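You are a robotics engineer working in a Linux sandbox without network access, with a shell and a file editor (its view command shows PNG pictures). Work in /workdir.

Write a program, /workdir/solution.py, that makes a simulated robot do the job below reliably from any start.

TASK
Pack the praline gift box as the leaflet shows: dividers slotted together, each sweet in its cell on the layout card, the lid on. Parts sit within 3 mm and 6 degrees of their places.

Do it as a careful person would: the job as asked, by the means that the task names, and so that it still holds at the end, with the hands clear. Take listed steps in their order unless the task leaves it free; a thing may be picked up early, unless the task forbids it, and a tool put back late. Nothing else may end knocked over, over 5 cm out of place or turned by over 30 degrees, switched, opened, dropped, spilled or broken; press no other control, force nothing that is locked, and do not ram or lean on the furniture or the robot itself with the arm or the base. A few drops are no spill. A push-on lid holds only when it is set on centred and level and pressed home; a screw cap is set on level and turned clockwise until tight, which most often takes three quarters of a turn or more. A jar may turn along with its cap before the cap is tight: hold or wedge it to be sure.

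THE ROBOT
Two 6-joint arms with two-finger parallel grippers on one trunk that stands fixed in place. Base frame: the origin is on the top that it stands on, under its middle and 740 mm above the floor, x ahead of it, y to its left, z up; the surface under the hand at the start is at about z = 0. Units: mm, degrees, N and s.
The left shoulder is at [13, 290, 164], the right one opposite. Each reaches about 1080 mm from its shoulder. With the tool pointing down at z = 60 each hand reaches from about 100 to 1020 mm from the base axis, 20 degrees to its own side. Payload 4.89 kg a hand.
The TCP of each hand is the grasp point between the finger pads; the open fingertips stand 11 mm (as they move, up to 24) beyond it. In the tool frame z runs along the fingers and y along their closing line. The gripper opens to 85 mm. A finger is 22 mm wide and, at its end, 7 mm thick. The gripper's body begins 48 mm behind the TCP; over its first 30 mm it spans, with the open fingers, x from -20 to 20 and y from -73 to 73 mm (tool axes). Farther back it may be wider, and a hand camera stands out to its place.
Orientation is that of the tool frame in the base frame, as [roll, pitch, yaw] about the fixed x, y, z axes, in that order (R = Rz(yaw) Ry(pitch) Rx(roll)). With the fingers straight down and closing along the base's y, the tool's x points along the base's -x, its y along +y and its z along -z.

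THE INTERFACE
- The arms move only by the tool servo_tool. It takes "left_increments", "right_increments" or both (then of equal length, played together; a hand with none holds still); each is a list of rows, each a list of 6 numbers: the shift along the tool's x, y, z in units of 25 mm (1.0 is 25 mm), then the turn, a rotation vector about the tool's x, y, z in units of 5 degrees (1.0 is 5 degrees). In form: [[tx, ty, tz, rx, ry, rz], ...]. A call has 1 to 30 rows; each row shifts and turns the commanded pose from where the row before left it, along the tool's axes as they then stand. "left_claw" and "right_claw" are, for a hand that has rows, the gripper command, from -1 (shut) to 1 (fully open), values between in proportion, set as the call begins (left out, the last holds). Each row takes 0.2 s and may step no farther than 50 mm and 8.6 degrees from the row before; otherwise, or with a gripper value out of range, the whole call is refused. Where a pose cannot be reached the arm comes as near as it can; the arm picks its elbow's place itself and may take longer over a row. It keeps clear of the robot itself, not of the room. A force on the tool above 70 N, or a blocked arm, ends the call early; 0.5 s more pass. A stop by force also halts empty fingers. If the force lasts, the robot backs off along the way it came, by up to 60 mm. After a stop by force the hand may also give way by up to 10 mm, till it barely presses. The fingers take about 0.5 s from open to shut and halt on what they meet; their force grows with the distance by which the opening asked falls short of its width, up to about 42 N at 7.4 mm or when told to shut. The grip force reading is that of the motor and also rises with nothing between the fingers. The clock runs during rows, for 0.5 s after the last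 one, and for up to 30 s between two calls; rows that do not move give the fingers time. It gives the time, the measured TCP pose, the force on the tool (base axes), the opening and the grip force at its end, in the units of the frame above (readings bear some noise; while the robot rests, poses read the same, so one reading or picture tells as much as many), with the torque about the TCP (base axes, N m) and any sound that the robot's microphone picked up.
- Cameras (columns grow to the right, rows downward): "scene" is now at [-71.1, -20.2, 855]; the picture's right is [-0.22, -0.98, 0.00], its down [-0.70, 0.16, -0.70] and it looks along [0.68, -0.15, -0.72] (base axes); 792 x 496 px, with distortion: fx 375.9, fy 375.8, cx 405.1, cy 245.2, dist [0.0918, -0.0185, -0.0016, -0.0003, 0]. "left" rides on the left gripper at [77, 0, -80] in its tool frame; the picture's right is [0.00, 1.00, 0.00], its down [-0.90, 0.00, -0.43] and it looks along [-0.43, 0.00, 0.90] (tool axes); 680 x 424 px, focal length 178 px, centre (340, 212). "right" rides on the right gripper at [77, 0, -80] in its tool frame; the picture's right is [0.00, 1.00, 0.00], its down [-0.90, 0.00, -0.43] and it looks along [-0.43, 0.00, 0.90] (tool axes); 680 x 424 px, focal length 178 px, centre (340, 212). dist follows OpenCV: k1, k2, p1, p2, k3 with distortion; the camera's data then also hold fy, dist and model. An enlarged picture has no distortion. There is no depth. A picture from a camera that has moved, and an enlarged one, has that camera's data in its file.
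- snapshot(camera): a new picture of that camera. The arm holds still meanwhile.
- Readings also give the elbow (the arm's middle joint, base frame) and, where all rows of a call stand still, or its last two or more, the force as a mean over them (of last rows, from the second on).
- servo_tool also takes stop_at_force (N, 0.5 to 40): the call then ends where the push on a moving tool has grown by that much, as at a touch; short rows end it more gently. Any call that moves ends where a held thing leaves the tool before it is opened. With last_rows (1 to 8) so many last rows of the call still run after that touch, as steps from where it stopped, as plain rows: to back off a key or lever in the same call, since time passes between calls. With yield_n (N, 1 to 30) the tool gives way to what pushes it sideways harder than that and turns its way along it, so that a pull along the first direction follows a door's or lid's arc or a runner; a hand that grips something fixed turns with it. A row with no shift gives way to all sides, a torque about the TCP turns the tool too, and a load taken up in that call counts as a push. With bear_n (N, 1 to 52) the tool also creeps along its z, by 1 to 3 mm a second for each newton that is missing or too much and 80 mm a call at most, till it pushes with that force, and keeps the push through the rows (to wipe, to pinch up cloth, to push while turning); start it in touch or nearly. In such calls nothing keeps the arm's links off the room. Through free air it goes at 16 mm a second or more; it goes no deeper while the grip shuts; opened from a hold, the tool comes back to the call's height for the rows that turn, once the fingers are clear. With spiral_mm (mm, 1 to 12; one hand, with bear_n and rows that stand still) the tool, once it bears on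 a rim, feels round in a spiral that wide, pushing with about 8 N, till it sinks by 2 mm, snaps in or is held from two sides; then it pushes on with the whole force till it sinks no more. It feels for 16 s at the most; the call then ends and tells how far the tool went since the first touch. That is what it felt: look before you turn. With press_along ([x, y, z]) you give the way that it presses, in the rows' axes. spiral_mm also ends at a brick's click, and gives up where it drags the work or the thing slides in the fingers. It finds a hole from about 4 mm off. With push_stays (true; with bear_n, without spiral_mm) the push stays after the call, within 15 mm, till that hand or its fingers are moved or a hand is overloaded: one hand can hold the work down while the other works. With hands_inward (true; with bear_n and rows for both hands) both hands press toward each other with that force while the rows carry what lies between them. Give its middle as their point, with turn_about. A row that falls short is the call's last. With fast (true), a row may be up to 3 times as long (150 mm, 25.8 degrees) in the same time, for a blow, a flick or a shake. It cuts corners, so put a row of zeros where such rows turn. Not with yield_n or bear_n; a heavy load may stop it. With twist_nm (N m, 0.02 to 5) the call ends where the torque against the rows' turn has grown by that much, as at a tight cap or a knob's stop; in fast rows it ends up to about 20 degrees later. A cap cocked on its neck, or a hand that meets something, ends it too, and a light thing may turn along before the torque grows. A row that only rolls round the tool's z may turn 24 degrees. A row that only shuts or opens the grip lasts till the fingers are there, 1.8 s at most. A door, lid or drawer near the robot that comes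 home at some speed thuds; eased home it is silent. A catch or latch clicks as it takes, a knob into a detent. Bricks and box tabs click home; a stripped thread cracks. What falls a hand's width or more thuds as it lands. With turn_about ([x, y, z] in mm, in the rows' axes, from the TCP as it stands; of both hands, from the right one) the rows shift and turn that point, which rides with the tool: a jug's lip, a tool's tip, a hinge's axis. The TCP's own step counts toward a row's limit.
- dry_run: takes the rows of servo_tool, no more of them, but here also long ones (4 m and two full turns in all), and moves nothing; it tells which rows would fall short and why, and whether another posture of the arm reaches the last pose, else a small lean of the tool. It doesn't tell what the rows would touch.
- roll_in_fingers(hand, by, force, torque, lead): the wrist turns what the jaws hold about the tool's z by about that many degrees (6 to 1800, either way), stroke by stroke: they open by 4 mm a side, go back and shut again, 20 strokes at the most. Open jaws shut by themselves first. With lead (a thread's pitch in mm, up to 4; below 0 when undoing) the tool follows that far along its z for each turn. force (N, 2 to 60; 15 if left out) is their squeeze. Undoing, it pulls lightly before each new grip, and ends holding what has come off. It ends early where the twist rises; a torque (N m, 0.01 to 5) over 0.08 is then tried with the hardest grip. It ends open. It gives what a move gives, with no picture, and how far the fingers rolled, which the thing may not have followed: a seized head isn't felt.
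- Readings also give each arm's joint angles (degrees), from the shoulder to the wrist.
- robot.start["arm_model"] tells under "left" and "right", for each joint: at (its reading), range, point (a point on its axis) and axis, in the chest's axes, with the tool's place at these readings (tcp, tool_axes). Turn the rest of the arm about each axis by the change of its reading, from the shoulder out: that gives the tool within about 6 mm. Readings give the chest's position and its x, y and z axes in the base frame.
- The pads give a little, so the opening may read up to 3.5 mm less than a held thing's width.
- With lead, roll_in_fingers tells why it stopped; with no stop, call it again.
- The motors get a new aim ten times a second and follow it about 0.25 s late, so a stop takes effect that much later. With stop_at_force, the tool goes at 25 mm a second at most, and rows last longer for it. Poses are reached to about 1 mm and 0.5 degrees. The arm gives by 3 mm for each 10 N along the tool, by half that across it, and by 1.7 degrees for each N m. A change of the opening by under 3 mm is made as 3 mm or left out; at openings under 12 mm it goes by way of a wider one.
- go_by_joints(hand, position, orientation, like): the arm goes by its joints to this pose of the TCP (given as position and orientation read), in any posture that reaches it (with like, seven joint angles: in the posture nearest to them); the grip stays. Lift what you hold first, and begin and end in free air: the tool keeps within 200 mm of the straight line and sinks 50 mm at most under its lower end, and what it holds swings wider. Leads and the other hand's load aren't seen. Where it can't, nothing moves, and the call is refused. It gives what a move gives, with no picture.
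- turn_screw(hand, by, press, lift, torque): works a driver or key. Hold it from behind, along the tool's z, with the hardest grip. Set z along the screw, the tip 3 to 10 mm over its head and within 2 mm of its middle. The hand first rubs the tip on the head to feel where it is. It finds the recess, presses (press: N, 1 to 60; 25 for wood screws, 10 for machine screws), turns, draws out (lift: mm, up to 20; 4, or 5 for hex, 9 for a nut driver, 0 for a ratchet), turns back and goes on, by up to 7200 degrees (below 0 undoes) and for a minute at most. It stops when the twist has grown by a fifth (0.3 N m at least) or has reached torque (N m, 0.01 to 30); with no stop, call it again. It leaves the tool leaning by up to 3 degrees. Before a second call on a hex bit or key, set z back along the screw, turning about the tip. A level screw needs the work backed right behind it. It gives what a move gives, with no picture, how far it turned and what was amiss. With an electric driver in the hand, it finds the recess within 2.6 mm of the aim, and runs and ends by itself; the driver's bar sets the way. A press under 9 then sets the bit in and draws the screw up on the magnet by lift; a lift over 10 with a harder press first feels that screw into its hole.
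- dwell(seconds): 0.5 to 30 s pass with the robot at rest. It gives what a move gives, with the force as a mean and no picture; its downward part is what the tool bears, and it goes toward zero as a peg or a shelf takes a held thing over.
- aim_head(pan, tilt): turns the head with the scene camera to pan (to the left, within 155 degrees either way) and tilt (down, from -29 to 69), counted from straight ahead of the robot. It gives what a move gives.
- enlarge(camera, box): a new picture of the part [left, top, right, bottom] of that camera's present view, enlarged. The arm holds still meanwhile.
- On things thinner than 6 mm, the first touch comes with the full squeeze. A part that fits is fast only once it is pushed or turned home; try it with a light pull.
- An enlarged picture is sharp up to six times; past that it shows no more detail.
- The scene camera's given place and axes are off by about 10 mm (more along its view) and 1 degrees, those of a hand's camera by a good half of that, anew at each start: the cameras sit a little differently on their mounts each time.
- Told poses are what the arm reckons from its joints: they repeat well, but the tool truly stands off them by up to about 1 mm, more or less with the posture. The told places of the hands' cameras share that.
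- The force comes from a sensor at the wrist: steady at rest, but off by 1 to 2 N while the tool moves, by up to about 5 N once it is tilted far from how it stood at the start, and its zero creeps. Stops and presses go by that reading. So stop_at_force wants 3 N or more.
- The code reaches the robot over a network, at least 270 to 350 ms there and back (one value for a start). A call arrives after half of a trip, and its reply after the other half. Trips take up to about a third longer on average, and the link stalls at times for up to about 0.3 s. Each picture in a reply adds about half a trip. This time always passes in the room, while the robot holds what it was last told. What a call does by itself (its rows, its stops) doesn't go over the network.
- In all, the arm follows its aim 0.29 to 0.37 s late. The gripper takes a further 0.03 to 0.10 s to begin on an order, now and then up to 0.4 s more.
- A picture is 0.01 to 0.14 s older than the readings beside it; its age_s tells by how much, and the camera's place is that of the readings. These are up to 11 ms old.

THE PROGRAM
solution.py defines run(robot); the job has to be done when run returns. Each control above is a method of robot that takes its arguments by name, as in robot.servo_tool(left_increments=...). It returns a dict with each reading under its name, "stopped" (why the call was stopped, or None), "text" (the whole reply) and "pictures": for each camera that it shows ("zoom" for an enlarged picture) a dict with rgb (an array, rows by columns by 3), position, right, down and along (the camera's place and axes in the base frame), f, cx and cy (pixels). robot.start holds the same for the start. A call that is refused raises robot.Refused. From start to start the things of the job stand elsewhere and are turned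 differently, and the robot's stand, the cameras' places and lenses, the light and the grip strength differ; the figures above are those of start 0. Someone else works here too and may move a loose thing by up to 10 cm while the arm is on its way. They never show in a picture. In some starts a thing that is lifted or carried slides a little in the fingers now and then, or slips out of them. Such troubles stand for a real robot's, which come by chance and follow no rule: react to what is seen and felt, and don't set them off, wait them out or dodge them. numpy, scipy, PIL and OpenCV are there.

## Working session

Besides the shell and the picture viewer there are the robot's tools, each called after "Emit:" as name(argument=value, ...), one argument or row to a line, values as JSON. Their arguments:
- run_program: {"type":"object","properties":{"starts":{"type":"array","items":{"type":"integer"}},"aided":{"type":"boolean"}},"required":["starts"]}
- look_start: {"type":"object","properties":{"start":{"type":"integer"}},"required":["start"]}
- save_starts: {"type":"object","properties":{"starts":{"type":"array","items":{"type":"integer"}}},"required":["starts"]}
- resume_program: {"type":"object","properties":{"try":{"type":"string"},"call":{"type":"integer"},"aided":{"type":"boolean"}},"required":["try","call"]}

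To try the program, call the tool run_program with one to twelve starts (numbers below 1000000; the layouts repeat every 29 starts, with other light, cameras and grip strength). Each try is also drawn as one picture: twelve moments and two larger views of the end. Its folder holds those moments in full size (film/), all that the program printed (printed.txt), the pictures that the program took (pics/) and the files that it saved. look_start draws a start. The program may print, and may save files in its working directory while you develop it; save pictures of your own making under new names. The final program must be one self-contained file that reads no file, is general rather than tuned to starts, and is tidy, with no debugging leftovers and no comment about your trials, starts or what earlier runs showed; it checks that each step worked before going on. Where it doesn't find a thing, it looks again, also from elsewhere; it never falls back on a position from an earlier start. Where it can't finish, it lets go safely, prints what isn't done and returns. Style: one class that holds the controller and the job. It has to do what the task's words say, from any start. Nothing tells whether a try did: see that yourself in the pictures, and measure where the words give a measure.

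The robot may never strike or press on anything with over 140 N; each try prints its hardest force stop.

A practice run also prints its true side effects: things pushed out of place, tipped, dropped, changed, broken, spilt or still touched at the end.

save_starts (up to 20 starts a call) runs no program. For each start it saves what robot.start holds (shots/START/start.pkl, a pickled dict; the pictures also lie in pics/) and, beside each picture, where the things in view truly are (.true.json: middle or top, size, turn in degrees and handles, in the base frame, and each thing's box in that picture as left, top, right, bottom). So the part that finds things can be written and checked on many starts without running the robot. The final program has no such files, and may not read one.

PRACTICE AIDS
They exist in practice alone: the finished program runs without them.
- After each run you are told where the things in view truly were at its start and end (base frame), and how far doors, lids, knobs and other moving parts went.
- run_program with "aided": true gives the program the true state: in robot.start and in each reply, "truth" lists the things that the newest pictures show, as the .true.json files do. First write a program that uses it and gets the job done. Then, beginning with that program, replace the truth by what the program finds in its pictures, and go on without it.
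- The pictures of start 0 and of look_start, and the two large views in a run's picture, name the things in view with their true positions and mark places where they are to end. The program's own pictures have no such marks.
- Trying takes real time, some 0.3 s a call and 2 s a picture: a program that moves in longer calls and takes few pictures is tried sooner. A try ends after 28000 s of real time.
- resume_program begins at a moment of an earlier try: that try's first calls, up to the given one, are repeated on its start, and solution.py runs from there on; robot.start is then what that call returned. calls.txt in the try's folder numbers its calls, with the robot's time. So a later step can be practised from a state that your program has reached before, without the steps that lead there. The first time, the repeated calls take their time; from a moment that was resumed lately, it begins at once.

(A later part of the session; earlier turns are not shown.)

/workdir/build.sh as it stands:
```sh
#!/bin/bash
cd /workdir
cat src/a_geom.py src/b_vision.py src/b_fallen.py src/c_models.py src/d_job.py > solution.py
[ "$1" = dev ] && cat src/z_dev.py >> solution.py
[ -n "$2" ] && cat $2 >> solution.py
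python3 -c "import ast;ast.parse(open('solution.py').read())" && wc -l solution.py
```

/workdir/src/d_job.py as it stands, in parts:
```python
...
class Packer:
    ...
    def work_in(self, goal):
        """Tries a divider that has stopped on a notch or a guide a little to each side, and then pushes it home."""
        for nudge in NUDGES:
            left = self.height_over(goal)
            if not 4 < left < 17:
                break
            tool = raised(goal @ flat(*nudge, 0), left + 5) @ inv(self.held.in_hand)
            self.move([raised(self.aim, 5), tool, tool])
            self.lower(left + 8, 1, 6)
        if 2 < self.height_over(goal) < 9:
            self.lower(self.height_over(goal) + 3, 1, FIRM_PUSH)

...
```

Emit:
run_program(
  starts=[251,252,244,260,261,262,263,264,265,266],
  aided=true,
)

```text
start 251: the program ran to its end; ended at 346 s after 177 calls; force stops 0; side effects: none; picture: runs/078_start251/film.png
truly, at the start (base frame, mm): gift box middle [741.0, 401.0, 11.0], turned 135.0 degrees; long divider middle [879.0, 221.0, 15.0], turned 135.0 degrees; short divider middle [941.0, 283.0, 15.0], turned 135.0 degrees; long divider middle [848.0, 190.0, 15.0], turned 135.0 degrees; short divider middle [910.0, 252.0, 15.0], turned 135.0 degrees; dark praline middle [555.0, 523.0, 16.0], turned 140.0 degrees; white praline middle [606.0, 501.0, 15.0], turned 130.0 degrees; raspberry praline middle [507.0, 538.0, 16.0], turned 137.0 degrees; pistachio praline middle [523.0, 584.0, 15.0], turned 135.0 degrees; foiled praline middle [576.0, 470.0, 16.0], turned 129.0 degrees; blueberry praline middle [582.0, 561.0, 15.0], turned 129.0 degrees; marzipan bar middle [622.0, 584.0, 15.0], turned 139.0 degrees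; ribboned lid middle [1043.0, 105.0, 26.0], turned 111.0 degrees; layout card middle [657.0, 91.0, 89.0], turned 134.0 degrees; praline leaflet middle [442.0, 361.0, 133.0], turned 132.0 degrees
truly, at the end (base frame, mm): gift box middle [739.0, 400.0, 11.0], turned 135.0 degrees; long divider middle [726.0, 388.0, 16.0], turned 135.0 degrees; short divider middle [744.0, 376.0, 16.0], turned -135.0 degrees; long divider middle [756.0, 417.0, 16.0], turned 135.0 degrees; short divider middle [714.0, 406.0, 16.0], turned -135.0 degrees; dark praline middle [555.0, 523.0, 16.0], turned 140.0 degrees; white praline middle [606.0, 501.0, 15.0], turned 130.0 degrees; raspberry praline middle [507.0, 538.0, 16.0], turned 137.0 degrees; pistachio praline middle [523.0, 584.0, 15.0], turned 135.0 degrees; foiled praline middle [576.0, 470.0, 16.0], turned 129.0 degrees; blueberry praline middle [582.0, 561.0, 15.0], turned 129.0 degrees; marzipan bar middle [622.0, 584.0, 15.0], turned 139.0 degrees; ribboned lid middle [1043.0, 105.0, 26.0], turned 111.0 degrees; layout card middle [657.0, 91.0, 89.0], turned 134.0 degrees; praline leaflet middle [442.0, 361.0, 133.0], turned 132.0 degrees; stamp body middle [530.0, -601.0, 37.0], turned -45.0 degrees
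Gave up: dividers only. Not packed: dark praline, white praline, raspberry praline, pistachio praline, foiled praline, blueberry praline, marzipan bar, lid.
VERDICT 12 worst 423.6 mm (ribboned lid), 24 deg (ribboned lid)
calls 177 pics 76 cpu 78 wall 653 MB 323

start 252: the program ran to its end; ended at 383 s after 201 calls; force stops 0; side effects: none; picture: runs/078_start252/film.png
truly, at the start (base frame, mm): gift box middle [752.0, 375.0, 11.0], turned 142.0 degrees; long divider middle [879.0, 221.0, 15.0], turned 135.0 degrees; short divider middle [941.0, 283.0, 15.0], turned 135.0 degrees; long divider middle [848.0, 190.0, 15.0], turned 135.0 degrees; short divider middle [910.0, 252.0, 15.0], turned 135.0 degrees; dark praline middle [533.0, 500.0, 16.0], turned 138.0 degrees; white praline middle [628.0, 521.0, 15.0], turned 138.0 degrees; raspberry praline middle [510.0, 552.0, 16.0], turned 122.0 degrees; pistachio praline middle [542.0, 591.0, 15.0], turned 135.0 degrees; foiled praline middle [576.0, 460.0, 16.0], turned 129.0 degrees; blueberry praline middle [575.0, 531.0, 15.0], turned 127.0 degrees; marzipan bar middle [631.0, 583.0, 15.0], turned 142.0 degrees; ribboned lid middle [1074.0, 209.0, 26.0], turned 146.0 degrees; praline leaflet middle [436.0, 357.0, 133.0], turned 128.0 degrees; layout card middle [802.0, -34.0, 89.0], turned 105.0 degrees
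truly, at the end (base frame, mm): gift box middle [753.0, 375.0, 11.0], turned 142.0 degrees; long divider middle [742.0, 361.0, 16.0], turned 142.0 degrees; short divider middle [761.0, 351.0, 16.0], turned -128.0 degrees; long divider middle [768.0, 394.0, 16.0], turned 142.0 degrees; short divider middle [728.0, 377.0, 16.0], turned -128.0 degrees; dark praline middle [533.0, 500.0, 16.0], turned 138.0 degrees; white praline middle [628.0, 521.0, 15.0], turned 138.0 degrees; raspberry praline middle [510.0, 552.0, 16.0], turned 122.0 degrees; pistachio praline middle [542.0, 591.0, 15.0], turned 135.0 degrees; foiled praline middle [576.0, 460.0, 16.0], turned 129.0 degrees; blueberry praline middle [575.0, 531.0, 15.0], turned 127.0 degrees; marzipan bar middle [631.0, 583.0, 15.0], turned 142.0 degrees; ribboned lid middle [1074.0, 209.0, 26.0], turned 146.0 degrees; praline leaflet middle [436.0, 357.0, 133.0], turned 128.0 degrees; stamp body middle [530.0, -601.0, 37.0], turned -45.0 degrees; layout card middle [802.0, -34.0, 89.0], turned 105.0 degrees
Gave up: dividers only. Not packed: dark praline, white praline, raspberry praline, pistachio praline, foiled praline, blueberry praline, marzipan bar, lid.
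VERDICT 12 worst 361.4 mm (ribboned lid), 15 deg (blueberry praline)
calls 201 pics 83 cpu 73 wall 658 MB 275

start 244: the program ran to its end; ended at 304 s after 160 calls; force stops 0; side effects: none; picture: runs/078_start244/film.png
truly, at the start (base frame, mm): gift box middle [747.0, -217.0, 11.0], turned 86.0 degrees; long divider middle [728.0, -415.0, 15.0], turned 90.0 degrees; short divider middle [816.0, -415.0, 15.0], turned 90.0 degrees; long divider middle [684.0, -415.0, 15.0], turned 90.0 degrees; short divider middle [772.0, -415.0, 15.0], turned 90.0 degrees; dark praline middle [699.0, 41.0, 16.0], turned 101.0 degrees; white praline middle [728.0, -14.0, 15.0], turned 94.0 degrees; raspberry praline middle [702.0, 88.0, 16.0], turned 90.0 degrees; pistachio praline middle [756.0, 74.0, 15.0], turned 82.0 degrees; foiled praline middle [681.0, -17.0, 16.0], turned 86.0 degrees; blueberry praline middle [750.0, 30.0, 15.0], turned 90.0 degrees; marzipan bar middle [815.0, 17.0, 15.0], turned 92.0 degrees; ribboned lid middle [778.0, -571.0, 26.0], turned 90.0 degrees; praline leaflet middle [508.0, -57.0, 133.0], turned 94.0 degrees; layout card middle [575.0, -564.0, 89.0], turned 86.0 degrees
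truly, at the end (base frame, mm): gift box middle [747.0, -217.0, 11.0], turned 86.0 degrees; long divider middle [729.0, -215.0, 16.0], turned 86.0 degrees; short divider middle [732.0, -236.0, 16.0], turned 176.0 degrees; long divider middle [771.0, -218.0, 16.0], turned 86.0 degrees; short divider middle [735.0, -194.0, 16.0], turned 176.0 degrees; dark praline middle [699.0, 41.0, 16.0], turned 101.0 degrees; white praline middle [728.0, -14.0, 15.0], turned 94.0 degrees; raspberry praline middle [702.0, 88.0, 16.0], turned 90.0 degrees; pistachio praline middle [756.0, 74.0, 15.0], turned 82.0 degrees; foiled praline middle [681.0, -17.0, 16.0], turned 86.0 degrees; blueberry praline middle [750.0, 30.0, 15.0], turned 90.0 degrees; marzipan bar middle [815.0, 17.0, 15.0], turned 92.0 degrees; ribboned lid middle [778.0, -571.0, 26.0], turned 90.0 degrees; praline leaflet middle [508.0, -57.0, 133.0], turned 94.0 degrees; layout card middle [575.0, -564.0, 89.0], turned 86.0 degrees
Gave up: dividers only. Not packed: dark praline, white praline, raspberry praline, pistachio praline, foiled praline, blueberry praline, marzipan bar, lid.
VERDICT 12 worst 355.4 mm (ribboned lid), 8 deg (white praline)
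calls 160 pics 69 cpu 67 wall 570 MB 275

start 260: the program ran to its end; ended at 329 s after 157 calls; force stops 0; side effects: none; picture: runs/078_start260/film.png
truly, at the start (base frame, mm): gift box middle [758.0, 382.0, 11.0], turned 135.0 degrees; long divider middle [879.0, 221.0, 15.0], turned 135.0 degrees; short divider middle [941.0, 283.0, 15.0], turned 135.0 degrees; long divider middle [848.0, 190.0, 15.0], turned 135.0 degrees; short divider middle [910.0, 252.0, 15.0], turned 135.0 degrees; dark praline middle [544.0, 502.0, 16.0], turned 132.0 degrees; white praline middle [614.0, 522.0, 15.0], turned 134.0 degrees; raspberry praline middle [499.0, 550.0, 16.0], turned 109.0 degrees; pistachio praline middle [538.0, 590.0, 15.0], turned 140.0 degrees; foiled praline middle [592.0, 480.0, 16.0], turned 128.0 degrees; blueberry praline middle [572.0, 547.0, 15.0], turned 127.0 degrees; marzipan bar middle [621.0, 574.0, 15.0], turned 129.0 degrees; ribboned lid middle [1054.0, 140.0, 26.0], turned 165.0 degrees; praline leaflet middle [455.0, 344.0, 133.0], turned 138.0 degrees; layout card middle [817.0, -2.0, 89.0], turned 159.0 degrees
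truly, at the end (base frame, mm): gift box middle [758.0, 382.0, 11.0], turned 135.0 degrees; long divider middle [745.0, 369.0, 16.0], turned 135.0 degrees; short divider middle [763.0, 357.0, 16.0], turned -135.0 degrees; long divider middle [774.0, 399.0, 16.0], turned 135.0 degrees; short divider middle [733.0, 387.0, 16.0], turned -135.0 degrees; dark praline middle [544.0, 502.0, 16.0], turned 132.0 degrees; white praline middle [614.0, 522.0, 15.0], turned 134.0 degrees; raspberry praline middle [499.0, 550.0, 16.0], turned 109.0 degrees; pistachio praline middle [538.0, 590.0, 15.0], turned 140.0 degrees; foiled praline middle [592.0, 480.0, 16.0], turned 128.0 degrees; blueberry praline middle [572.0, 547.0, 15.0], turned 127.0 degrees; marzipan bar middle [621.0, 574.0, 15.0], turned 129.0 degrees; ribboned lid middle [1054.0, 140.0, 26.0], turned 165.0 degrees; praline leaflet middle [455.0, 344.0, 133.0], turned 138.0 degrees; layout card middle [817.0, -2.0, 89.0], turned 159.0 degrees; stamp body middle [530.0, -601.0, 37.0], turned -45.0 degrees
Gave up: dividers only. Not packed: dark praline, white praline, raspberry praline, pistachio praline, foiled praline, blueberry praline, marzipan bar, lid.
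VERDICT 12 worst 382.3 mm (ribboned lid), 30 deg (ribboned lid)
calls 157 pics 68 cpu 64 wall 599 MB 276

start 261: the program ran to its end; ended at 310 s after 152 calls; force stops 0; side effects: none; picture: runs/078_start261/film.png
truly, at the start (base frame, mm): gift box middle [755.0, -205.0, 11.0], turned 90.0 degrees; long divider middle [728.0, -415.0, 15.0], turned 90.0 degrees; short divider middle [816.0, -415.0, 15.0], turned 90.0 degrees; long divider middle [684.0, -415.0, 15.0], turned 90.0 degrees; short divider middle [772.0, -415.0, 15.0], turned 90.0 degrees; dark praline middle [691.0, 30.0, 16.0], turned 83.0 degrees; white praline middle [753.0, -21.0, 15.0], turned 103.0 degrees; raspberry praline middle [682.0, 82.0, 16.0], turned 94.0 degrees; pistachio praline middle [754.0, 78.0, 15.0], turned 86.0 degrees; foiled praline middle [697.0, -20.0, 16.0], turned 94.0 degrees; blueberry praline middle [737.0, 30.0, 15.0], turned 93.0 degrees; marzipan bar middle [806.0, 41.0, 15.0], turned 91.0 degrees; ribboned lid middle [762.0, -580.0, 26.0], turned 97.0 degrees; praline leaflet middle [513.0, -65.0, 133.0], turned 89.0 degrees; layout card middle [556.0, -572.0, 89.0], turned 67.0 degrees
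truly, at the end (base frame, mm): gift box middle [755.0, -206.0, 11.0], turned 90.0 degrees; long divider middle [737.0, -206.0, 16.0], turned 90.0 degrees; short divider middle [741.0, -227.0, 16.0], turned -180.0 degrees; long divider middle [779.0, -206.0, 16.0], turned 90.0 degrees; short divider middle [741.0, -185.0, 16.0], turned -180.0 degrees; dark praline middle [691.0, 30.0, 16.0], turned 83.0 degrees; white praline middle [753.0, -21.0, 15.0], turned 103.0 degrees; raspberry praline middle [682.0, 82.0, 16.0], turned 94.0 degrees; pistachio praline middle [754.0, 78.0, 15.0], turned 86.0 degrees; foiled praline middle [697.0, -20.0, 16.0], turned 94.0 degrees; blueberry praline middle [737.0, 30.0, 15.0], turned 93.0 degrees; marzipan bar middle [806.0, 41.0, 15.0], turned 91.0 degrees; ribboned lid middle [762.0, -580.0, 26.0], turned 97.0 degrees; praline leaflet middle [513.0, -65.0, 133.0], turned 89.0 degrees; layout card middle [556.0, -572.0, 89.0], turned 67.0 degrees
Gave up: dividers only. Not packed: dark praline, white praline, raspberry praline, pistachio praline, foiled praline, blueberry praline, marzipan bar, lid.
VERDICT 12 worst 374.1 mm (ribboned lid), 13 deg (white praline)
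calls 152 pics 67 cpu 66 wall 580 MB 274

start 262: the program ran to its end; ended at 379 s after 177 calls; force stops 0; side effects: none; picture: runs/078_start262/film.png
truly, at the start (base frame, mm): gift box middle [761.0, -202.0, 11.0], turned 85.0 degrees; long divider middle [728.0, -415.0, 15.0], turned 90.0 degrees; short divider middle [816.0, -415.0, 15.0], turned 90.0 degrees; long divider middle [684.0, -415.0, 15.0], turned 90.0 degrees; short divider middle [772.0, -415.0, 15.0], turned 90.0 degrees; dark praline middle [686.0, 36.0, 16.0], turned 90.0 degrees; white praline middle [748.0, -18.0, 15.0], turned 90.0 degrees; raspberry praline middle [682.0, 98.0, 16.0], turned 89.0 degrees; pistachio praline middle [733.0, 92.0, 15.0], turned 105.0 degrees; foiled praline middle [681.0, -33.0, 16.0], turned 72.0 degrees; blueberry praline middle [735.0, 37.0, 15.0], turned 93.0 degrees; marzipan bar middle [796.0, 15.0, 15.0], turned 98.0 degrees; ribboned lid middle [790.0, -634.0, 26.0], turned 85.0 degrees; layout card middle [482.0, -425.0, 89.0], turned 70.0 degrees; praline leaflet middle [530.0, -67.0, 133.0], turned 91.0 degrees; stamp leaflet middle [149.0, -750.0, 133.0], turned -90.0 degrees
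truly, at the end (base frame, mm): gift box middle [760.0, -201.0, 11.0], turned 84.0 degrees; long divider middle [742.0, -199.0, 16.0], turned 84.0 degrees; short divider middle [745.0, -220.0, 16.0], turned 174.0 degrees; long divider middle [784.0, -203.0, 16.0], turned 84.0 degrees; short divider middle [749.0, -179.0, 16.0], turned 175.0 degrees; dark praline middle [686.0, 36.0, 16.0], turned 90.0 degrees; white praline middle [748.0, -18.0, 15.0], turned 90.0 degrees; raspberry praline middle [682.0, 98.0, 16.0], turned 89.0 degrees; pistachio praline middle [733.0, 92.0, 15.0], turned 105.0 degrees; foiled praline middle [681.0, -33.0, 16.0], turned 72.0 degrees; blueberry praline middle [735.0, 37.0, 15.0], turned 93.0 degrees; marzipan bar middle [796.0, 15.0, 15.0], turned 98.0 degrees; ribboned lid middle [790.0, -634.0, 26.0], turned 85.0 degrees; praline leaflet middle [530.0, -67.0, 133.0], turned 91.0 degrees; layout card middle [482.0, -425.0, 89.0], turned 70.0 degrees
Gave up: dividers only. Not packed: dark praline, white praline, raspberry praline, pistachio praline, foiled praline, blueberry praline, marzipan bar, lid.
VERDICT 12 worst 434.0 mm (ribboned lid), 14 deg (marzipan bar)
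calls 177 pics 75 cpu 86 wall 670 MB 312

start 263: the program ran to its end; ended at 346 s after 173 calls; force stops 0; side effects: none; picture: runs/078_start263/film.png
truly, at the start (base frame, mm): gift box middle [765.0, -201.0, 11.0], turned 91.0 degrees; long divider middle [728.0, -415.0, 15.0], turned 90.0 degrees; short divider middle [816.0, -415.0, 15.0], turned 90.0 degrees; long divider middle [684.0, -415.0, 15.0], turned 90.0 degrees; short divider middle [772.0, -415.0, 15.0], turned 90.0 degrees; dark praline middle [690.0, 24.0, 16.0], turned 88.0 degrees; white praline middle [734.0, -18.0, 15.0], turned 97.0 degrees; raspberry praline middle [761.0, 76.0, 16.0], turned 97.0 degrees; pistachio praline middle [809.0, 103.0, 15.0], turned 90.0 degrees; foiled praline middle [692.0, -29.0, 16.0], turned 90.0 degrees; blueberry praline middle [759.0, 27.0, 15.0], turned 84.0 degrees; marzipan bar middle [809.0, 23.0, 15.0], turned 93.0 degrees; ribboned lid middle [743.0, -599.0, 26.0], turned 81.0 degrees; praline leaflet middle [490.0, -60.0, 133.0], turned 93.0 degrees; layout card middle [559.0, -468.0, 89.0], turned 103.0 degrees
truly, at the end (base frame, mm): gift box middle [763.0, -201.0, 11.0], turned 90.0 degrees; long divider middle [745.0, -200.0, 16.0], turned 90.0 degrees; short divider middle [750.0, -221.0, 16.0], turned 180.0 degrees; long divider middle [787.0, -200.0, 16.0], turned 90.0 degrees; short divider middle [750.0, -179.0, 16.0], turned -180.0 degrees; dark praline middle [690.0, 24.0, 16.0], turned 88.0 degrees; white praline middle [734.0, -18.0, 15.0], turned 97.0 degrees; raspberry praline middle [761.0, 76.0, 16.0], turned 97.0 degrees; pistachio praline middle [809.0, 103.0, 15.0], turned 90.0 degrees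; foiled praline middle [692.0, -29.0, 16.0], turned 90.0 degrees; blueberry praline middle [759.0, 27.0, 15.0], turned 84.0 degrees; marzipan bar middle [809.0, 23.0, 15.0], turned 93.0 degrees; ribboned lid middle [743.0, -599.0, 26.0], turned 81.0 degrees; layout card middle [559.0, -468.0, 89.0], turned 103.0 degrees; praline leaflet middle [490.0, -60.0, 133.0], turned 93.0 degrees
Gave up: dividers only. Not packed: dark praline, white praline, raspberry praline, pistachio praline, foiled praline, blueberry praline, marzipan bar, lid.
VERDICT 12 worst 398.5 mm (ribboned lid), 9 deg (ribboned lid)
calls 173 pics 67 cpu 66 wall 630 MB 276

start 264: the program ran to its end; ended at 301 s after 152 calls; force stops 0; side effects: none; picture: runs/078_start264/film.png
truly, at the start (base frame, mm): gift box middle [363.0, 52.0, 11.0], turned -88.0 degrees; long divider middle [372.0, 265.0, 15.0], turned -90.0 degrees; short divider middle [284.0, 265.0, 15.0], turned -90.0 degrees; long divider middle [416.0, 265.0, 15.0], turned -90.0 degrees; short divider middle [328.0, 265.0, 15.0], turned -90.0 degrees; dark praline middle [415.0, -176.0, 16.0], turned -90.0 degrees; white praline middle [363.0, -139.0, 15.0], turned -88.0 degrees; raspberry praline middle [413.0, -230.0, 16.0], turned -99.0 degrees; pistachio praline middle [360.0, -242.0, 15.0], turned -65.0 degrees; foiled praline middle [410.0, -110.0, 16.0], turned -89.0 degrees; blueberry praline middle [365.0, -186.0, 15.0], turned -100.0 degrees; marzipan bar middle [300.0, -167.0, 15.0], turned -93.0 degrees; ribboned lid middle [299.0, 455.0, 26.0], turned -115.0 degrees; praline leaflet middle [605.0, -25.0, 133.0], turned -95.0 degrees; layout card middle [520.0, 438.0, 89.0], turned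 -98.0 degrees
truly, at the end (base frame, mm): gift box middle [364.0, 52.0, 11.0], turned -88.0 degrees; long divider middle [382.0, 53.0, 16.0], turned -88.0 degrees; short divider middle [376.0, 74.0, 16.0], turned 2.0 degrees; long divider middle [340.0, 51.0, 16.0], turned -88.0 degrees; short divider middle [378.0, 31.0, 16.0], turned 2.0 degrees; dark praline middle [415.0, -176.0, 16.0], turned -90.0 degrees; white praline middle [363.0, -139.0, 15.0], turned -88.0 degrees; raspberry praline middle [413.0, -230.0, 16.0], turned -99.0 degrees; pistachio praline middle [360.0, -242.0, 15.0], turned -65.0 degrees; foiled praline middle [410.0, -110.0, 16.0], turned -89.0 degrees; blueberry praline middle [365.0, -186.0, 15.0], turned -100.0 degrees; marzipan bar middle [300.0, -167.0, 15.0], turned -93.0 degrees; ribboned lid middle [299.0, 455.0, 26.0], turned -115.0 degrees; praline leaflet middle [605.0, -25.0, 133.0], turned -95.0 degrees
Gave up: dividers only. Not packed: dark praline, white praline, raspberry praline, pistachio praline, foiled praline, blueberry praline, marzipan bar, lid.
VERDICT 12 worst 408.2 mm (ribboned lid), 27 deg (ribboned lid)
calls 152 pics 65 cpu 65 wall 550 MB 276

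start 265: the program ran to its end; ended at 341 s after 165 calls; force stops 0; side effects: none; picture: runs/078_start265/film.png
truly, at the start (base frame, mm): gift box middle [748.0, -204.0, 11.0], turned 100.0 degrees; long divider middle [728.0, -415.0, 15.0], turned 90.0 degrees; short divider middle [816.0, -415.0, 15.0], turned 90.0 degrees; long divider middle [684.0, -415.0, 15.0], turned 90.0 degrees; short divider middle [772.0, -415.0, 15.0], turned 90.0 degrees; dark praline middle [692.0, 21.0, 16.0], turned 74.0 degrees; white praline middle [728.0, -25.0, 15.0], turned 96.0 degrees; raspberry praline middle [685.0, 87.0, 16.0], turned 90.0 degrees; pistachio praline middle [733.0, 89.0, 15.0], turned 100.0 degrees; foiled praline middle [682.0, -24.0, 16.0], turned 91.0 degrees; blueberry praline middle [741.0, 40.0, 15.0], turned 89.0 degrees; marzipan bar middle [816.0, 18.0, 15.0], turned 83.0 degrees; ribboned lid middle [758.0, -618.0, 26.0], turned 71.0 degrees; praline leaflet middle [514.0, -52.0, 133.0], turned 89.0 degrees; layout card middle [471.0, -503.0, 89.0], turned 80.0 degrees
truly, at the end (base frame, mm): gift box middle [749.0, -204.0, 11.0], turned 100.0 degrees; long divider middle [731.0, -207.0, 16.0], turned 100.0 degrees; short divider middle [739.0, -227.0, 16.0], turned -170.0 degrees; long divider middle [772.0, -200.0, 16.0], turned 100.0 degrees; short divider middle [731.0, -186.0, 16.0], turned -170.0 degrees; dark praline middle [692.0, 21.0, 16.0], turned 74.0 degrees; white praline middle [728.0, -25.0, 15.0], turned 96.0 degrees; raspberry praline middle [685.0, 87.0, 16.0], turned 90.0 degrees; pistachio praline middle [733.0, 89.0, 15.0], turned 100.0 degrees; foiled praline middle [682.0, -24.0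, 16.0], turned 91.0 degrees; blueberry praline middle [741.0, 40.0, 15.0], turned 89.0 degrees; marzipan bar middle [816.0, 18.0, 15.0], turned 83.0 degrees; ribboned lid middle [758.0, -618.0, 26.0], turned 71.0 degrees; praline leaflet middle [514.0, -52.0, 133.0], turned 89.0 degrees; layout card middle [471.0, -503.0, 89.0], turned 80.0 degrees
Gave up: dividers only. Not packed: dark praline, white praline, raspberry praline, pistachio praline, foiled praline, blueberry praline, marzipan bar, lid.
VERDICT 12 worst 414.1 mm (ribboned lid), 29 deg (ribboned lid)
calls 165 pics 73 cpu 74 wall 603 MB 292

start 266: the program ran to its end; ended at 301 s after 156 calls; force stops 0; side effects: none; picture: runs/078_start266/film.png
truly, at the start (base frame, mm): gift box middle [357.0, 86.0, 11.0], turned -84.0 degrees; long divider middle [372.0, 315.0, 15.0], turned -90.0 degrees; short divider middle [284.0, 315.0, 15.0], turned -90.0 degrees; long divider middle [416.0, 315.0, 15.0], turned -90.0 degrees; short divider middle [328.0, 315.0, 15.0], turned -90.0 degrees; dark praline middle [418.0, -130.0, 16.0], turned -99.0 degrees; white praline middle [354.0, -82.0, 15.0], turned -76.0 degrees; raspberry praline middle [417.0, -191.0, 16.0], turned -94.0 degrees; pistachio praline middle [325.0, -188.0, 15.0], turned -87.0 degrees; foiled praline middle [419.0, -81.0, 16.0], turned -98.0 degrees; blueberry praline middle [322.0, -128.0, 15.0], turned -92.0 degrees; marzipan bar middle [277.0, -149.0, 15.0], turned -90.0 degrees; ribboned lid middle [282.0, 506.0, 26.0], turned -76.0 degrees; layout card middle [605.0, 427.0, 89.0], turned -106.0 degrees; praline leaflet middle [615.0, 17.0, 133.0], turned -90.0 degrees
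truly, at the end (base frame, mm): gift box middle [358.0, 86.0, 11.0], turned -84.0 degrees; long divider middle [376.0, 88.0, 16.0], turned -84.0 degrees; short divider middle [369.0, 108.0, 16.0], turned 6.0 degrees; long divider middle [334.0, 83.0, 16.0], turned -84.0 degrees; short divider middle [373.0, 66.0, 16.0], turned 6.0 degrees; dark praline middle [418.0, -130.0, 16.0], turned -99.0 degrees; white praline middle [354.0, -82.0, 15.0], turned -76.0 degrees; raspberry praline middle [417.0, -191.0, 16.0], turned -94.0 degrees; pistachio praline middle [325.0, -188.0, 15.0], turned -87.0 degrees; foiled praline middle [419.0, -81.0, 16.0], turned -98.0 degrees; blueberry praline middle [322.0, -128.0, 15.0], turned -92.0 degrees; marzipan bar middle [277.0, -149.0, 15.0], turned -90.0 degrees; ribboned lid middle [282.0, 506.0, 26.0], turned -76.0 degrees; praline leaflet middle [615.0, 17.0, 133.0], turned -90.0 degrees; layout card middle [605.0, 427.0, 89.0], turned -106.0 degrees
Gave up: dividers only. Not packed: dark praline, white praline, raspberry praline, pistachio praline, foiled praline, blueberry praline, marzipan bar, lid.
VERDICT 12 worst 426.8 mm (ribboned lid), 8 deg (white praline)
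calls 156 pics 67 cpu 63 wall 544 MB 275
```

```bash
cd /workdir; ./build.sh; cp solution.py final_v6.py; for d in runs/078_*; do echo "## $d"; grep -E "=====|LEFT|LET GO|STOP|NOTE|set_down|SHORT" $d/trace.txt | cut -c1-110 | sed -E 's/^\[[0-9]+ #[0-9]+\] //' | awk '/=====/{printf "\n%s:", $2; next} /set_down/{printf " |"; next} /LEFT/{sub(/LEFT /,""); split($0,a,"]"); printf " %s]", a[1]; next} {printf " <%s>", $0}'; echo; done
```

```text
1964 solution.py
## runs/078_start244

long: | 6 [ 0.3 -0.1 -0.4]
long: | 6 [ 0.  -0.8  0.9]
short: | 6 [-0.1  0.2  0.5]
short: | 6 [-0.6 -0.6  0.5]
## runs/078_start251

long: | 6 [ 0.2 -0.4 -0.7]
long: | 6 [-0.1 -0.3 -0.2]
short: | 6 [ 0.6 -0.4 11.4] 6 [ 1.8 -0.   0.3]
short: | 6 [-1.   0.6  6.7] 6 [ 0.8 -0.6  0.1]
## runs/078_start252

long: | 6 [-0.1 -0.8 -0.6]
long: | 6 [ 0.  -0.1  0.4]
short: | 6 [ 0.2  0.1 -0.1]
short: | 6 [-0.1  0.2  1.9] <NOTE found [21. 14. 18.] slant 5 (true 5 off 1.8)> | 6 [-0.2  0.4  0.1]
## runs/078_start260

long: | 6 [ 0.   0.3 -0.3]
long: | 6 [ 0.3  0.1 -0.2]
short: | 6 [ 0.1  0.  -0.6]
short: | 6 [0.1 0.3 5.8] 6 [ 1.2 -0.4 -0.4]
## runs/078_start261

long: | 6 [-0.  -0.6  0.9]
long: | 6 [-0.3  0.2 -0.5]
short: | 6 [-0.1 -0.1  0.2]
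short: | 6 [-0.7 -0.9  7.4] 6 [0.9 0.6 0.7]
## runs/078_start262

long: | 6 [0.3 0.1 1. ]
long: | 6 [0.1 0.5 0.3]
short: | 6 [-0.5  0.4  6.8] 6 [1.1 0.2 6.4] 6 [-0.8 -0.5 10. ] 6 [0.4 0.8 7. ] 6 [ 1.2 -0.9  0.3]
short: | 6 [-0.1  0.3  6.6] 6 [0.7 0.3 0.2]
## runs/078_start263

long: | 6 [ 0.3 -0.6  0.3]
long: | 6 [0.5 0.7 0.4]
short: | 6 [-0.2  0.3  6.4] 6 [1.5 0.1 0.1]
short: | 6 [-0.9  0.3  6.6] 6 [ 1.9  0.2 10.2] 6 [-1.9 -0.   9.3] 6 [0.5 0.5 6.1] 6 [ 0.7 -1.   0.1]
## runs/078_start264

long: | 6 [-0.5 -0.2 -0.3]
long: | 6 [ 0.1 -0.6 12.5] 6 [ 0.9 -0.1  0.6]
short: | 6 [-0.   0.8  0.4]
short: | 6 [ 0.9 -0.5  0. ]
## runs/078_start265

long: | 6 [ 0.7 -0.4  0.1]
long: | 6 [ 0.2 -0.5 -0.2]
short: | 6 [-0.6  0.1  0.3]
short: | 6 [0.5 0.  0.5]
## runs/078_start266

long: | 6 [-0.1  0.1  0.6]
long: | 6 [ 0.2 -0.5  0.1]
short: | 6 [ 0.8 -0.3  0.2]
short: | 6 [ 0.1 -0.5 -0. ]
```

```bash
cd /workdir; sed -i 's/if 2 < self.height_over(goal) < 9:/if 1.2 < self.height_over(goal) < 9:/' src/d_job.py; ./build.sh; cp solution.py final_v6.py; diff final_v5.py final_v6.py; awk 'length>120' solution.py | wc -l; grep -nE "truth|open\(|pickle|debug" solution.py
```

```text
1964 solution.py
982a983
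> NUDGES = [(1, 0), (-1, 0), (0.5, 0.7), (0.5, -0.7), (2, 0)]     # along and across a divider that won't go in
1591a1593,1607
>     def height_over(self, goal):
>         return (self.pose() @ self.held.in_hand - goal)[2, 3]
> 
>     def work_in(self, goal):
>         """Tries a divider that has stopped on a notch or a guide a little to each side, and then pushes it home."""
>         for nudge in NUDGES:
>             left = self.height_over(goal)
>             if not 4 < left < 17:
>                 break
>             tool = raised(goal @ flat(*nudge, 0), left + 5) @ inv(self.held.in_hand)
>             self.move([raised(self.aim, 5), tool, tool])
>             self.lower(left + 8, 1, 6)
>         if 1.2 < self.height_over(goal) < 9:
>             self.lower(self.height_over(goal) + 3, 1, FIRM_PUSH)
> 
1594,1597c1610,1614
<         depth = (self.pose() @ thing.in_hand - goal)[2, 3] - drop
<         left = depth - self.lower(depth + (0 if drop else 3), 1, 6)
<         if thing in self.dividers and 2 < left < 9:
<             left -= self.lower(left + 3, 1, FIRM_PUSH)
---
>         depth = self.height_over(goal) - drop
>         self.lower(depth + (0 if drop else 3), 1, 6)
>         if thing in self.dividers:
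>             self.work_in(goal)
>         left = self.height_over(goal) - drop
1844a1862
>         spots = spots[sunk(widened(foot, margin / 3), spots, height).min(1, initial=0) > -0.8]      # clear of edges
0
```

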